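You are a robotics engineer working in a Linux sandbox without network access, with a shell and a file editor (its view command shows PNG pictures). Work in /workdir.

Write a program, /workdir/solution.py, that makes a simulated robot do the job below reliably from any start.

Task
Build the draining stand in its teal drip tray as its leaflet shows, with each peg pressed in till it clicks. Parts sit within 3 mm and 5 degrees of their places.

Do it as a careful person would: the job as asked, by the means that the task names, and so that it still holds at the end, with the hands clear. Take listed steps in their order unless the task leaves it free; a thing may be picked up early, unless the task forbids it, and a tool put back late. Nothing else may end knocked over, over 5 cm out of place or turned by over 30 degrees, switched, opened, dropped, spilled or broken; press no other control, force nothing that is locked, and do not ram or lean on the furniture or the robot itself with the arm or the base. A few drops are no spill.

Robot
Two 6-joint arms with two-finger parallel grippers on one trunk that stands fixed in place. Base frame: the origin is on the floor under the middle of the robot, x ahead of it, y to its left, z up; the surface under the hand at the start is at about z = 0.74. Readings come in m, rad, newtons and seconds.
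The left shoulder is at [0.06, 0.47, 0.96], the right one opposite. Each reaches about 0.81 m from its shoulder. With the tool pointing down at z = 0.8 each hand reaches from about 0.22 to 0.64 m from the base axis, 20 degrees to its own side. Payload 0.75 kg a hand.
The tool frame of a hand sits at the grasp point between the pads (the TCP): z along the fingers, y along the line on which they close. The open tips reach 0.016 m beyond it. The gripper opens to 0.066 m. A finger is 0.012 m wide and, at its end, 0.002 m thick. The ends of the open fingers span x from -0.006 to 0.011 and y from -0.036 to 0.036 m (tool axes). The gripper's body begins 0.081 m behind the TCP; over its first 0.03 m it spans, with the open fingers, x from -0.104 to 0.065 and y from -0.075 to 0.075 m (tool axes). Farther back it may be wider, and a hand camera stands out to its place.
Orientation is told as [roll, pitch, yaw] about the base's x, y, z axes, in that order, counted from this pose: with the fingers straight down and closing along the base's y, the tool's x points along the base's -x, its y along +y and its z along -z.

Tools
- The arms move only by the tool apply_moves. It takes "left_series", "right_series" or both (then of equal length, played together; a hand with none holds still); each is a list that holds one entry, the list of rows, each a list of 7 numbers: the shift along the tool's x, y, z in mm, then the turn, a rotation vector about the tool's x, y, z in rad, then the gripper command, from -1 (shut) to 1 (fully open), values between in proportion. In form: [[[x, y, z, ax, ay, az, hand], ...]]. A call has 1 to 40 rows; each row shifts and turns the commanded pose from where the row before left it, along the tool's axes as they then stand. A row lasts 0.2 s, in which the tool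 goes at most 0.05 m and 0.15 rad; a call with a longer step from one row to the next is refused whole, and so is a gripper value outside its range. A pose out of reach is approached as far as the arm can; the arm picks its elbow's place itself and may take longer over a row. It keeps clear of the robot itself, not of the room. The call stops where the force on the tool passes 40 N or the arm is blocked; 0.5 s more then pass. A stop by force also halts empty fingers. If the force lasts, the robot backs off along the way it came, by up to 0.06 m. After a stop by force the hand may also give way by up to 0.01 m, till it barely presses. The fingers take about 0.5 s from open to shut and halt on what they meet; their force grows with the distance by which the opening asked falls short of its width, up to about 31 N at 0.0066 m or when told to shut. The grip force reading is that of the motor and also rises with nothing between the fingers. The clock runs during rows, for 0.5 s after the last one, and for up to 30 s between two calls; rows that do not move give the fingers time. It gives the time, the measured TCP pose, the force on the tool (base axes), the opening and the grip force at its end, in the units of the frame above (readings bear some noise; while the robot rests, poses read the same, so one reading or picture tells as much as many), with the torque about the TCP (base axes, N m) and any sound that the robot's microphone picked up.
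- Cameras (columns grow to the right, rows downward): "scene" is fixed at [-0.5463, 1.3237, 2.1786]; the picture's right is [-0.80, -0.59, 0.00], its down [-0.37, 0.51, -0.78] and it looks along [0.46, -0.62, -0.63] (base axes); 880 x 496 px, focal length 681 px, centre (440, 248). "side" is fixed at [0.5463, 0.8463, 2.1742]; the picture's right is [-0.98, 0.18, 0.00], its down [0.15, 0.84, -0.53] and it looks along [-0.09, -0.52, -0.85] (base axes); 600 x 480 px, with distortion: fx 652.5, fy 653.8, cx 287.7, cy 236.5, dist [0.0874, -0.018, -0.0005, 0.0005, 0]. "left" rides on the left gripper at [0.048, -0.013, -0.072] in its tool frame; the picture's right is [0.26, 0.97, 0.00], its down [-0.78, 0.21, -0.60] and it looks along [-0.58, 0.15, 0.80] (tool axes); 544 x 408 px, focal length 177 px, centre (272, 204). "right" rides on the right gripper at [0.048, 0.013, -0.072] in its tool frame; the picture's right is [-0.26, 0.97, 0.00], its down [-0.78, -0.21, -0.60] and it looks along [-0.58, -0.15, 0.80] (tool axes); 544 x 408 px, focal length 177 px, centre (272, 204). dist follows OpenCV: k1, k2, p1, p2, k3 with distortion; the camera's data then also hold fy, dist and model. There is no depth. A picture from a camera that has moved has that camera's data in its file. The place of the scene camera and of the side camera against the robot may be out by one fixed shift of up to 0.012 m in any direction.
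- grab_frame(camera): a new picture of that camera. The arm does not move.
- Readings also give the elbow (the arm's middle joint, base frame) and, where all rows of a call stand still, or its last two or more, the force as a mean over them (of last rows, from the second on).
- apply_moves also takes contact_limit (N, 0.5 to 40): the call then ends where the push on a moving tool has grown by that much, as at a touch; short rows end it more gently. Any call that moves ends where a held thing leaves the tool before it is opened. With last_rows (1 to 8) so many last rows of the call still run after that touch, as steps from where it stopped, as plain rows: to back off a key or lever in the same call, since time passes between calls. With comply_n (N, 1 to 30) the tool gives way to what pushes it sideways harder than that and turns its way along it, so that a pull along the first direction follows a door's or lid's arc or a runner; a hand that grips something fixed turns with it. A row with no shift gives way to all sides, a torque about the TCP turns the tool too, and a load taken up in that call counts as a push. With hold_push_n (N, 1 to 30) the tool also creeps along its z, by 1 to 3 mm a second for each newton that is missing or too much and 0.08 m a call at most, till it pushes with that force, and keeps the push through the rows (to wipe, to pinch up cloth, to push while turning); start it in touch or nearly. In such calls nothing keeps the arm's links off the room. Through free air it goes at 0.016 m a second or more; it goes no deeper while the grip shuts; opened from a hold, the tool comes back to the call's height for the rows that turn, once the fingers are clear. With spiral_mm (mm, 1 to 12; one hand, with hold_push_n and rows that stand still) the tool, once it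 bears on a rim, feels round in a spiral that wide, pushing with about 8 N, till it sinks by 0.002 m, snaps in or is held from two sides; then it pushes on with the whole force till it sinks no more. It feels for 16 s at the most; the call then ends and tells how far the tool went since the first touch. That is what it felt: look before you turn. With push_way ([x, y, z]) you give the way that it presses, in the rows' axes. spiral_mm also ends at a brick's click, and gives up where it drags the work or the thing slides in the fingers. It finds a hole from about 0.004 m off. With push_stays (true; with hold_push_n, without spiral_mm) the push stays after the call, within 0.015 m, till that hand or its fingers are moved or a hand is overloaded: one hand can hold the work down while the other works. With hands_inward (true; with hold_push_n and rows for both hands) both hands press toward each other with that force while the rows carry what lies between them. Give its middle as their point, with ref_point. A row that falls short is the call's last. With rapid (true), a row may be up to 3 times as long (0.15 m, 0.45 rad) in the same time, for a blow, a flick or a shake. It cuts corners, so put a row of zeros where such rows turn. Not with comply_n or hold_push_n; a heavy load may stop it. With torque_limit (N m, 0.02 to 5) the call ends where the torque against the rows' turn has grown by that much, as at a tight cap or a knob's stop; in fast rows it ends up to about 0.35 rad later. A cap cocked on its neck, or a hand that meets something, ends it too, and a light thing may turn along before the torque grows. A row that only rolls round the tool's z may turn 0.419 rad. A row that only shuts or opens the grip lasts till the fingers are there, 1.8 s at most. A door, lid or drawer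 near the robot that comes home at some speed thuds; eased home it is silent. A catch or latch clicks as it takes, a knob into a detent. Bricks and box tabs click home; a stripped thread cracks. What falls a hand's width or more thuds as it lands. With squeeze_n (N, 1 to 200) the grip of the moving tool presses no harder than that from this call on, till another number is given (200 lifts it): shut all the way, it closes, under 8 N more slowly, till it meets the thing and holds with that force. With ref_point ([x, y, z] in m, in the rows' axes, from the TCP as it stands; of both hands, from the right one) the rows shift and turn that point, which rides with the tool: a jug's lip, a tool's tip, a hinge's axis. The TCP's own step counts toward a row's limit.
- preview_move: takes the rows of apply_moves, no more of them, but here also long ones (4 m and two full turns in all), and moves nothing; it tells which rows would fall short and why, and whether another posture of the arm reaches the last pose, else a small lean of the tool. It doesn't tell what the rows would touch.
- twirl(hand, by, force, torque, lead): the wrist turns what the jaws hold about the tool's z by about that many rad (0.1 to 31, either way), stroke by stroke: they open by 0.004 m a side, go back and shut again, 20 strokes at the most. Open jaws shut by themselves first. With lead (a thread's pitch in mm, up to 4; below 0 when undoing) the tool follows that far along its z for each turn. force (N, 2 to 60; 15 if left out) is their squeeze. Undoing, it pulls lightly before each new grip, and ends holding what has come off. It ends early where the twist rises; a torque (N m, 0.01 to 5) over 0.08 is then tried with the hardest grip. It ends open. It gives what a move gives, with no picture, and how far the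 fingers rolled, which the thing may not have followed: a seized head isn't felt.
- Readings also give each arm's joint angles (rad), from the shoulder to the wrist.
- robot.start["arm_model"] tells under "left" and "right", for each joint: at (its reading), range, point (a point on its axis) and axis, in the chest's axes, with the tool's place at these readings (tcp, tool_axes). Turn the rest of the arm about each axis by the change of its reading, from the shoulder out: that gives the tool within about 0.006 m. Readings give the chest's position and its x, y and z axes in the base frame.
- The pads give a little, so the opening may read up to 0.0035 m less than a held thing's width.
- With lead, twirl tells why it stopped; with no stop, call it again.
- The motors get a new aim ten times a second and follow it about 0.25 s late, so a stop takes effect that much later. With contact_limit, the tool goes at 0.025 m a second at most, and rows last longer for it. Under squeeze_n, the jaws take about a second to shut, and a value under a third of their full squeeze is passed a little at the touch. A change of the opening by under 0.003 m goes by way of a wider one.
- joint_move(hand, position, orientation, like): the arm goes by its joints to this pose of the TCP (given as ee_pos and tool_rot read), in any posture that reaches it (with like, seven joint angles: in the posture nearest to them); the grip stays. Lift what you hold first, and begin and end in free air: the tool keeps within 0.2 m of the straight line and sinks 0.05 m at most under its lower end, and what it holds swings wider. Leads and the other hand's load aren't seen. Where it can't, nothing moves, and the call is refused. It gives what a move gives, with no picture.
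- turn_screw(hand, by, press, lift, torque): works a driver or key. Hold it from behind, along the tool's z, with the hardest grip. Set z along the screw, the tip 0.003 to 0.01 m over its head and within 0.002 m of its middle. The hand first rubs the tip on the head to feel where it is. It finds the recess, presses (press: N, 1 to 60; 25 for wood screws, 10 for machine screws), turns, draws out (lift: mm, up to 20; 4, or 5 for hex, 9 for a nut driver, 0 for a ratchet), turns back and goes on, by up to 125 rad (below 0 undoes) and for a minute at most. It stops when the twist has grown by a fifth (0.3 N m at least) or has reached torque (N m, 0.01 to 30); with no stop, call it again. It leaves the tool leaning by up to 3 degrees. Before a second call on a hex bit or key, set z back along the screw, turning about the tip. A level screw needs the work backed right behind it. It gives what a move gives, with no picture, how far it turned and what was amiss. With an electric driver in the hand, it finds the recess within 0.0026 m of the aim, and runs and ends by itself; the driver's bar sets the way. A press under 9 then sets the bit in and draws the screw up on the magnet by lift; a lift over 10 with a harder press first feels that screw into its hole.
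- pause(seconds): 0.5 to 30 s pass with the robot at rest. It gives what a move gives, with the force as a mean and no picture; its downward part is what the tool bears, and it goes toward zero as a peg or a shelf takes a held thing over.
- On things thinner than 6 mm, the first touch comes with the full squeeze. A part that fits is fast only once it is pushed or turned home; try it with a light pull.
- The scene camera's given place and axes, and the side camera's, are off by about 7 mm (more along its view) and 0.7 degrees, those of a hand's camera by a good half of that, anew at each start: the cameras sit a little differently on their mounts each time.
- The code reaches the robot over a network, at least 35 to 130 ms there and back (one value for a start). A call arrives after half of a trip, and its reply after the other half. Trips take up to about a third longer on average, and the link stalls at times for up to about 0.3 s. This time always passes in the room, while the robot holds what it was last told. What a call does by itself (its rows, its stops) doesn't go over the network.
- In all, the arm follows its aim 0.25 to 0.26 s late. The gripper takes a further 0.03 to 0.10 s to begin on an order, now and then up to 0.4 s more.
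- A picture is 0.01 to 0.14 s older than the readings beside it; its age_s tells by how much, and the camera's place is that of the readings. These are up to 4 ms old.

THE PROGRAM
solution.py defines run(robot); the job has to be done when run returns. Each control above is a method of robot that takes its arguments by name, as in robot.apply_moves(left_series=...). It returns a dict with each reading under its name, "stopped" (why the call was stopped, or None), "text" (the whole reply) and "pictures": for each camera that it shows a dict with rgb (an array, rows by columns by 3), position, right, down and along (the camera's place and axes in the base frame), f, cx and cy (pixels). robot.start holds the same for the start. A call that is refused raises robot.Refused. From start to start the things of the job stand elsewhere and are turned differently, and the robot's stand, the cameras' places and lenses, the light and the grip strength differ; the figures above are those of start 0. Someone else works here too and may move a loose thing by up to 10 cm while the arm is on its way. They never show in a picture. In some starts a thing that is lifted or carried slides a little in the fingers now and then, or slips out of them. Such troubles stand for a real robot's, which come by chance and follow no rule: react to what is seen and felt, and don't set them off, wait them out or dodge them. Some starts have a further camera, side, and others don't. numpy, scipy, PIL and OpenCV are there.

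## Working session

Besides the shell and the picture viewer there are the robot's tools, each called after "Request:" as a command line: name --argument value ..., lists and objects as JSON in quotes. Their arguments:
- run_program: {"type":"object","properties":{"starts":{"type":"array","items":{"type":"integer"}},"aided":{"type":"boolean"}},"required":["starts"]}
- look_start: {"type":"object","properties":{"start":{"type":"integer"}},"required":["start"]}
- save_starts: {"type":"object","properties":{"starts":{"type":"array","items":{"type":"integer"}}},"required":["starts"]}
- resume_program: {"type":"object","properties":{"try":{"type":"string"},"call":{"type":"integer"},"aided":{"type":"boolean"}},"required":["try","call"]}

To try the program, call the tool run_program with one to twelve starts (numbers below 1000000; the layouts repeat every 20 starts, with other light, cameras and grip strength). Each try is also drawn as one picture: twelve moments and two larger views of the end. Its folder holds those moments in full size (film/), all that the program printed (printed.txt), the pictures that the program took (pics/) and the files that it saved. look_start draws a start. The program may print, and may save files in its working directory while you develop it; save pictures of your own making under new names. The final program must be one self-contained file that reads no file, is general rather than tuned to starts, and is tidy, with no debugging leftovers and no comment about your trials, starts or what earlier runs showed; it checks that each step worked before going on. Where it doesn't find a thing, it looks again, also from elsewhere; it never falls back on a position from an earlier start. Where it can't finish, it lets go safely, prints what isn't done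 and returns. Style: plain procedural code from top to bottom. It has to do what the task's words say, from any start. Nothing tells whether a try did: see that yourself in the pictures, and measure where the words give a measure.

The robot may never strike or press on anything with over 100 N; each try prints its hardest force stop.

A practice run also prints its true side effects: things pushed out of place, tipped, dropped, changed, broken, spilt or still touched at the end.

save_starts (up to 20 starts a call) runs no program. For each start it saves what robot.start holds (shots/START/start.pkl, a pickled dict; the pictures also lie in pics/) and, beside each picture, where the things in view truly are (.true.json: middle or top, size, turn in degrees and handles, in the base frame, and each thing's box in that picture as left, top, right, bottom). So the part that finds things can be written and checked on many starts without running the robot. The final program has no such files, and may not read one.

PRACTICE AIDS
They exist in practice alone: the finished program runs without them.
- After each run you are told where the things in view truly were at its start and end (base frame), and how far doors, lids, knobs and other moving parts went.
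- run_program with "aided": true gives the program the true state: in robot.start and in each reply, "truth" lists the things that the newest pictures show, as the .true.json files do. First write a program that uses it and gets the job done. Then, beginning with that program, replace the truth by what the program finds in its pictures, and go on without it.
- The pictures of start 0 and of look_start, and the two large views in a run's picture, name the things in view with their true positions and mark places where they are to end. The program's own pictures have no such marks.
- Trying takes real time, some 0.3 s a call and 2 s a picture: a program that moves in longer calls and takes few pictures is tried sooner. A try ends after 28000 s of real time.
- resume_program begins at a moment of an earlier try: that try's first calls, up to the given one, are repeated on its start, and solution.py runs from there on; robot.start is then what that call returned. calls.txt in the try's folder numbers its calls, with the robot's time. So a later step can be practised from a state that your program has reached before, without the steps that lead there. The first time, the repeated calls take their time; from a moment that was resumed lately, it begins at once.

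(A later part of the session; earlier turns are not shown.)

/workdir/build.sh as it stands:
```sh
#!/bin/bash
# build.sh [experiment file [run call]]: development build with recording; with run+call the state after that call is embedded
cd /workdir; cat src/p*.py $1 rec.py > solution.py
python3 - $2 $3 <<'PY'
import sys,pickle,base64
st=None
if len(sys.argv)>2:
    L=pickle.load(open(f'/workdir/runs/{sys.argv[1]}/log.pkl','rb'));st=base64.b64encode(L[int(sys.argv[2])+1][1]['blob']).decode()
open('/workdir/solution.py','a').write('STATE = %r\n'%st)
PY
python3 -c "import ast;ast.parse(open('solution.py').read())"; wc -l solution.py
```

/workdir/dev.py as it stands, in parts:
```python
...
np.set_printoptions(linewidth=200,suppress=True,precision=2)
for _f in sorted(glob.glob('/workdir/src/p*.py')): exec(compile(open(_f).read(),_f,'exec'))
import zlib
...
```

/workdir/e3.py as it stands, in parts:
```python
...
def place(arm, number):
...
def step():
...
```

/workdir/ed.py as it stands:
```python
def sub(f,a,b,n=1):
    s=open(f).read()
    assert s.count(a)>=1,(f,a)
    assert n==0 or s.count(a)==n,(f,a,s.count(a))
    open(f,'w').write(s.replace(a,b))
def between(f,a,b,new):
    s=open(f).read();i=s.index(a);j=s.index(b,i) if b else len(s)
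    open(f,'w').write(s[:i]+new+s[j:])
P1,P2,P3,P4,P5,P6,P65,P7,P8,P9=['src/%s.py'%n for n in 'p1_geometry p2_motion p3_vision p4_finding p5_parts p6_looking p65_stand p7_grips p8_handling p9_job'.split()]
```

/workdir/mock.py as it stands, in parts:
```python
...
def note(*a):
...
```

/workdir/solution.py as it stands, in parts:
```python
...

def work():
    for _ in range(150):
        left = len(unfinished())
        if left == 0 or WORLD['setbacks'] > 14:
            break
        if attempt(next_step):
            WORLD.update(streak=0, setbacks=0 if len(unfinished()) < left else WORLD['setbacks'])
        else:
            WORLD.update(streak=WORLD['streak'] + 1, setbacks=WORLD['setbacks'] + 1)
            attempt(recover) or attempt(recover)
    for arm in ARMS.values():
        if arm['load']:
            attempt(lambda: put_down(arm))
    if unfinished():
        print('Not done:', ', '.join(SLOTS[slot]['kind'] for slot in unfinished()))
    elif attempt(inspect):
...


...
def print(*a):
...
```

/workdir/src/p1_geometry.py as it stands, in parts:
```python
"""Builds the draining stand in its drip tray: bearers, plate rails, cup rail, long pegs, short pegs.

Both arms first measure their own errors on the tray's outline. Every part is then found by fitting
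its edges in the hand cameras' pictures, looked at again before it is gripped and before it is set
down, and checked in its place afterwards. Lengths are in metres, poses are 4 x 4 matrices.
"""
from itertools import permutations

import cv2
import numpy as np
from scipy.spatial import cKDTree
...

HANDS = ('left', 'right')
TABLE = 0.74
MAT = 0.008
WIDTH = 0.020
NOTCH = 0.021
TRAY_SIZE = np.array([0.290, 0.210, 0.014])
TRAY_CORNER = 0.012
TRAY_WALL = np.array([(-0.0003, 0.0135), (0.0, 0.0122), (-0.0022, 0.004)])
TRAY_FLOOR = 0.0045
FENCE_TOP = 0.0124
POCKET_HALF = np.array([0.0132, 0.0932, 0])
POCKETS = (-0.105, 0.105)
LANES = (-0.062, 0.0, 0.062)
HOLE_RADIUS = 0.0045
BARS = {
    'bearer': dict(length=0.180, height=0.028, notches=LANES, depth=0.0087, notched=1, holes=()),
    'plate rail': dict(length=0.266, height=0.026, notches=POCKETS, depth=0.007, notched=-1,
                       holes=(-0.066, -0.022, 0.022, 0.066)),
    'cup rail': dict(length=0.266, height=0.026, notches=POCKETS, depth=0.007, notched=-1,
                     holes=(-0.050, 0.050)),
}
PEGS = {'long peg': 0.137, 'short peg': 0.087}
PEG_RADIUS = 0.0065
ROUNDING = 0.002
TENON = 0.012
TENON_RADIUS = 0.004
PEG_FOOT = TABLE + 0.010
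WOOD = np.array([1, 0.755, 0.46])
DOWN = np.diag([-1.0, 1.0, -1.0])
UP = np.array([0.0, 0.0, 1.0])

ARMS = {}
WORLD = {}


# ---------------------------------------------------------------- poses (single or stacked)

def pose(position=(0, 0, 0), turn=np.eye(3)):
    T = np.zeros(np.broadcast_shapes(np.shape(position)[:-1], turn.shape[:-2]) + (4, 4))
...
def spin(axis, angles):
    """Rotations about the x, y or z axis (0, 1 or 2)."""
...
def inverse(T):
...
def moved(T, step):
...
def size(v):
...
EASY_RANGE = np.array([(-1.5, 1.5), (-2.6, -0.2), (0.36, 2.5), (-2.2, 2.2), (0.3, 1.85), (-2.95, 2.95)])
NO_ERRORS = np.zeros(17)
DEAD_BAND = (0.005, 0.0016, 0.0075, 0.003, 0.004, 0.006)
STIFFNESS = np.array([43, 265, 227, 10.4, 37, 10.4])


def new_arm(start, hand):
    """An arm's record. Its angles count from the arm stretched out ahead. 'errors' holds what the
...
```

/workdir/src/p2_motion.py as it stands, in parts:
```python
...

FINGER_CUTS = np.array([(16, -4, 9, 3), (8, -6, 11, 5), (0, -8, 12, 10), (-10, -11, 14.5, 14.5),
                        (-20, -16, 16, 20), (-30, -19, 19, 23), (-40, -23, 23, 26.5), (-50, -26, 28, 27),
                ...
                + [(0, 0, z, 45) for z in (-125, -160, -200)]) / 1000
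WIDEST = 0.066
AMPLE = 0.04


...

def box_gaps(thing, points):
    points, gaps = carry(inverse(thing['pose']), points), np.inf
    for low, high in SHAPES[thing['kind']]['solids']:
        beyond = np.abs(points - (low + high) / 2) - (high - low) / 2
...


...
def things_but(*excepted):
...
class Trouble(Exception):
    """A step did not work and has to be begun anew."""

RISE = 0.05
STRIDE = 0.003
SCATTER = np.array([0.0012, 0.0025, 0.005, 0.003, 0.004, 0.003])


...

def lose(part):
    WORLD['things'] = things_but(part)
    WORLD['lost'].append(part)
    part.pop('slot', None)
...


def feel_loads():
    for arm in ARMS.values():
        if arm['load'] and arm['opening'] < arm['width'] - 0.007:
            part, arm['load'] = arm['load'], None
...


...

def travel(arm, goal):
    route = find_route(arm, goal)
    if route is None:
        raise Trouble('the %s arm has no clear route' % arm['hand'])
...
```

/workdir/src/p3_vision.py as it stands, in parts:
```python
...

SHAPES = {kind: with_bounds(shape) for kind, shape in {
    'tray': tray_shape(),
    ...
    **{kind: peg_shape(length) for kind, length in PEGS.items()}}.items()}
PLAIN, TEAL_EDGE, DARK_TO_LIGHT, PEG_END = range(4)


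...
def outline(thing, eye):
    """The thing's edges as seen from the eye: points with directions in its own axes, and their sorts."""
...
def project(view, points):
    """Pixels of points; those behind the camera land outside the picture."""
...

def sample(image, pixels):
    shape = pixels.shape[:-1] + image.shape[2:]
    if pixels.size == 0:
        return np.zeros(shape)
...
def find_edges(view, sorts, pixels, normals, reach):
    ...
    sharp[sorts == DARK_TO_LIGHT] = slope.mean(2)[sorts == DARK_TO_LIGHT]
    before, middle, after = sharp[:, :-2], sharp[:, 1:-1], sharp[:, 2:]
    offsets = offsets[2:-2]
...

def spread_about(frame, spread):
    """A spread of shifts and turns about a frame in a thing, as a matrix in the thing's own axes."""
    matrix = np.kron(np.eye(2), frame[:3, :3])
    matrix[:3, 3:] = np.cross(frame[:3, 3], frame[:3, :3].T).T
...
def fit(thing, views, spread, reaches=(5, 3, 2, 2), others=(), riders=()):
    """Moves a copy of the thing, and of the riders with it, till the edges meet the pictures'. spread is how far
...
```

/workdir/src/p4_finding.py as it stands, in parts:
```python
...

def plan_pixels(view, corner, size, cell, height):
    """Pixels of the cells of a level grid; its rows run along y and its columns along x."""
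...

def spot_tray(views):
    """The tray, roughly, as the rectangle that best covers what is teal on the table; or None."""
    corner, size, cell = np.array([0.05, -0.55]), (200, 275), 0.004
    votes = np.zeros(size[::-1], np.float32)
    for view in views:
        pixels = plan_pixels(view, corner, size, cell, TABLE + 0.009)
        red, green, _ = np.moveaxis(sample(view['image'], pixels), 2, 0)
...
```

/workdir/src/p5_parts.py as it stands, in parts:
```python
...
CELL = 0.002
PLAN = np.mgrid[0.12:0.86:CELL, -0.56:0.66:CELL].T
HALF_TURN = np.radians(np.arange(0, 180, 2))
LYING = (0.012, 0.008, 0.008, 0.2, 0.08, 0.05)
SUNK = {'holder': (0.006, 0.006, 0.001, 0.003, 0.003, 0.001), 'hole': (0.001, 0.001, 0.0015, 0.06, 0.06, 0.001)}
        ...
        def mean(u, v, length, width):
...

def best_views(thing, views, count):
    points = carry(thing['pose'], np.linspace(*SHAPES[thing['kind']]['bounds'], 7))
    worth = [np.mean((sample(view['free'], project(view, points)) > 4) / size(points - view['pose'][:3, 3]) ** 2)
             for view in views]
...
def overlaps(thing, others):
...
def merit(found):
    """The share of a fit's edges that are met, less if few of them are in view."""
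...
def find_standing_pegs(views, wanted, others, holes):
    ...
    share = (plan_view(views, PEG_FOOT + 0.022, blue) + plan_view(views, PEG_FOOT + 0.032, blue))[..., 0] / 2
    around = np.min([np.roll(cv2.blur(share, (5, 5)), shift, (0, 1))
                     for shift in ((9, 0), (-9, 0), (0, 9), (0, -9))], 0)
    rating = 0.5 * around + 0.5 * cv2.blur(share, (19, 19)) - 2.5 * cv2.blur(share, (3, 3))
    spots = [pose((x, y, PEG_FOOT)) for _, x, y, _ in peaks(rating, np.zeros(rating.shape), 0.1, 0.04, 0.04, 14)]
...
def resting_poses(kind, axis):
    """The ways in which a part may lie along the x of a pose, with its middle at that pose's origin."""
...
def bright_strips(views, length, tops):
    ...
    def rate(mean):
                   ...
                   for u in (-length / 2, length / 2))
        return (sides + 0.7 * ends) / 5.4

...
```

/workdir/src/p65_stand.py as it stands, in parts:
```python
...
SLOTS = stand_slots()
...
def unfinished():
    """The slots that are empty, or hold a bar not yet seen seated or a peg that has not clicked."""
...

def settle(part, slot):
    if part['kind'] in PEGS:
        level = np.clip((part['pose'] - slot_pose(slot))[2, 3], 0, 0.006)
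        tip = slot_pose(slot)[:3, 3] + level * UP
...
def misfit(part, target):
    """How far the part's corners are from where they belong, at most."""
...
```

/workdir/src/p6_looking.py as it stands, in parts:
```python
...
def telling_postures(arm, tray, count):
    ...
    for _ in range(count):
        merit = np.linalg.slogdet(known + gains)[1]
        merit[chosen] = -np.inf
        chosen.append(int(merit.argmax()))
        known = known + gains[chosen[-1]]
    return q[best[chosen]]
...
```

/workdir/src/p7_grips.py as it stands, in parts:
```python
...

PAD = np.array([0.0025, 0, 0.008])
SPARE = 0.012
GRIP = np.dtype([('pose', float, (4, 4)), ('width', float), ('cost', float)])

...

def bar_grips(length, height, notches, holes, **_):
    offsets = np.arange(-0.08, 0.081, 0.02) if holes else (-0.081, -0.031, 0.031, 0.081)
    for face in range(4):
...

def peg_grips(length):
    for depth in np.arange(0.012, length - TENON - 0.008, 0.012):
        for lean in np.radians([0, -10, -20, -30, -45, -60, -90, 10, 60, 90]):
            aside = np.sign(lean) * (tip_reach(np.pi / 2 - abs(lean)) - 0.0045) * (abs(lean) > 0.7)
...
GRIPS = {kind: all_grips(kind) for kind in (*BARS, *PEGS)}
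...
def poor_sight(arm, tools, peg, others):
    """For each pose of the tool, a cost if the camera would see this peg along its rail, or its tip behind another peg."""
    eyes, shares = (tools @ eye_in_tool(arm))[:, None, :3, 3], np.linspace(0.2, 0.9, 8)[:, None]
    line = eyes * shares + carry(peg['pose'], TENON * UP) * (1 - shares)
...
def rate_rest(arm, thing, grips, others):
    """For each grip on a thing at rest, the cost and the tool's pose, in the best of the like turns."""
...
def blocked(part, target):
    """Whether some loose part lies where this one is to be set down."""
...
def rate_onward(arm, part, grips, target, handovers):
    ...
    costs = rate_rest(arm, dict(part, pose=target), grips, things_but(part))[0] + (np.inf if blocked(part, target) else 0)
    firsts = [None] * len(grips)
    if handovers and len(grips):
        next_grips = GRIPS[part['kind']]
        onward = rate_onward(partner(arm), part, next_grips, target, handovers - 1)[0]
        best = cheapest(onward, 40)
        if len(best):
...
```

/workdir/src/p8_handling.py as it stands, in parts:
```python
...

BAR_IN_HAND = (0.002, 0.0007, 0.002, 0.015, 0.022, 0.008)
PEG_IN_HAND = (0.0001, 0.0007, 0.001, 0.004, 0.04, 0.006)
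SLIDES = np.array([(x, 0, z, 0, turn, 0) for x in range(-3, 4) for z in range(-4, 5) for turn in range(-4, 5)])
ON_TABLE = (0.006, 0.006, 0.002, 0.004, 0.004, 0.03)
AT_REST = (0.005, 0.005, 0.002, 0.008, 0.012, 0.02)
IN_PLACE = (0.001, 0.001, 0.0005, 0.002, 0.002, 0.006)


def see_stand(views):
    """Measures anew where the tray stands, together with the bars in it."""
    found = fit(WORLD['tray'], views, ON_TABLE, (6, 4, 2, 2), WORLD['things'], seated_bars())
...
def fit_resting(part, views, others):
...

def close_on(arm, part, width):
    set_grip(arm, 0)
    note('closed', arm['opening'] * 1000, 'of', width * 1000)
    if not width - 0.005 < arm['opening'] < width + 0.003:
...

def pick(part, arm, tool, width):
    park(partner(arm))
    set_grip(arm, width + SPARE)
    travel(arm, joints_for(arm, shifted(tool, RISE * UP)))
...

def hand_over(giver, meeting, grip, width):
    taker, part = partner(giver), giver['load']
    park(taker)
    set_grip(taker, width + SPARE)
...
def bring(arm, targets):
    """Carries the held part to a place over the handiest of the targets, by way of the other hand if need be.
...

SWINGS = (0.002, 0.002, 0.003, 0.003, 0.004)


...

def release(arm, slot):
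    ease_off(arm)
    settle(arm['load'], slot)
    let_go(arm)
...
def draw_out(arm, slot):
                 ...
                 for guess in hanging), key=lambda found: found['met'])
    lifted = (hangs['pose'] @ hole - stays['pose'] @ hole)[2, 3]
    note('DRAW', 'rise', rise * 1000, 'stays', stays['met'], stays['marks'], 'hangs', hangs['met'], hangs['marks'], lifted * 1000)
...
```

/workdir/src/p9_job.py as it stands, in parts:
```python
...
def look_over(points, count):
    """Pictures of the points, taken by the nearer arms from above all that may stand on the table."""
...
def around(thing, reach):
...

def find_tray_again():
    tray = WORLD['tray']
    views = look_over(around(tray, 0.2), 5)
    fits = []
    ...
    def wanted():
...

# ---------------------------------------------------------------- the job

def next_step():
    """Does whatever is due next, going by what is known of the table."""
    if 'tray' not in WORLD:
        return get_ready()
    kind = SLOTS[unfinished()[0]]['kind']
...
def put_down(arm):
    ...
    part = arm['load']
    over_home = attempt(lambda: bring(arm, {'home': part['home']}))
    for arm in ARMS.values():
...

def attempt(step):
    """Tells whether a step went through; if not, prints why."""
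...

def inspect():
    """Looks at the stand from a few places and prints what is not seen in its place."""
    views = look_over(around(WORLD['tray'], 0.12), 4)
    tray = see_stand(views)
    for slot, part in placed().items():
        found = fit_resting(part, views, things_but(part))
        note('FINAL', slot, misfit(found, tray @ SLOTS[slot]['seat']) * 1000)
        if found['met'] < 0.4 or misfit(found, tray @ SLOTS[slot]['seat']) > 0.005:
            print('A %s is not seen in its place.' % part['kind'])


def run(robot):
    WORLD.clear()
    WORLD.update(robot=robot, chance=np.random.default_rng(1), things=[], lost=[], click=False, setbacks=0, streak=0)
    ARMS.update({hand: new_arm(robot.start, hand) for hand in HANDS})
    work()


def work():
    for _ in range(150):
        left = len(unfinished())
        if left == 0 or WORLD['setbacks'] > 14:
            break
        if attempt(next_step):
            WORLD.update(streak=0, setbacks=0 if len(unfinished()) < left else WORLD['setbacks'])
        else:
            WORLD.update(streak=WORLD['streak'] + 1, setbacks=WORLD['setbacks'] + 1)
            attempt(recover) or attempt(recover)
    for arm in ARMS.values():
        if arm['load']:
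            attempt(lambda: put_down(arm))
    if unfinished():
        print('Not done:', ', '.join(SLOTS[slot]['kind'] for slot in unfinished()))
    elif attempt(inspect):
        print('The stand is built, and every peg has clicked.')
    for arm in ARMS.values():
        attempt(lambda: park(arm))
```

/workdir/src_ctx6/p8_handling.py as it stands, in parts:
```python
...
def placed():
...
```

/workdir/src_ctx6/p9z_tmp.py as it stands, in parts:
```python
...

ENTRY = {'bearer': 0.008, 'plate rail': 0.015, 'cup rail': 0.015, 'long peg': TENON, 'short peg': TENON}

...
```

View /workdir/v/a.png

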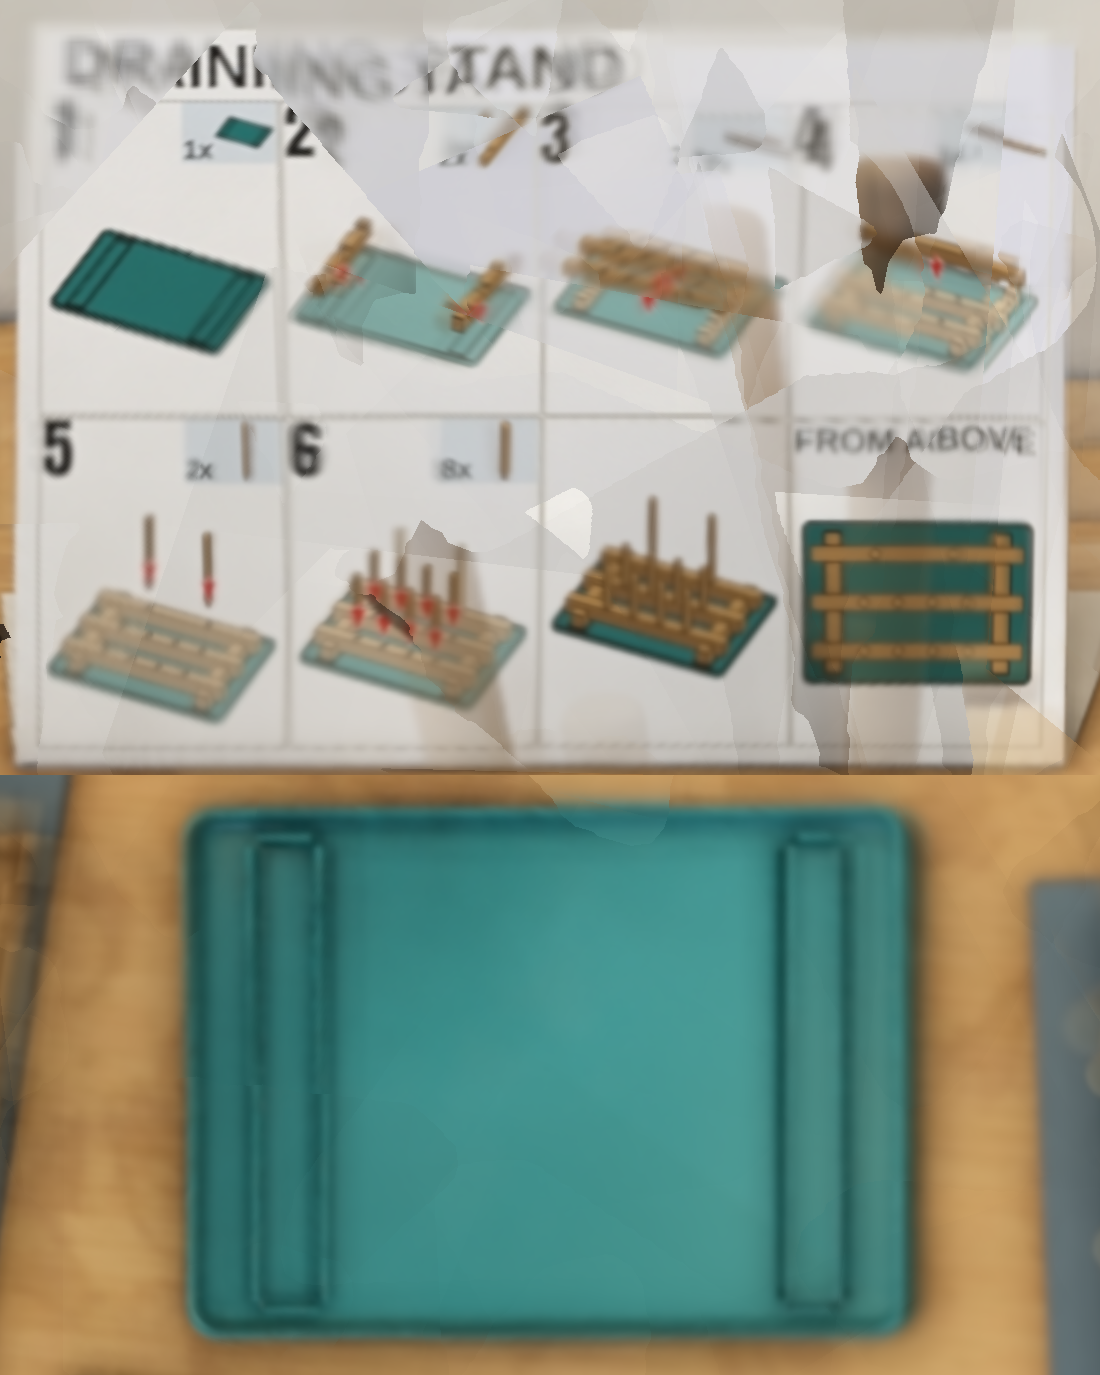

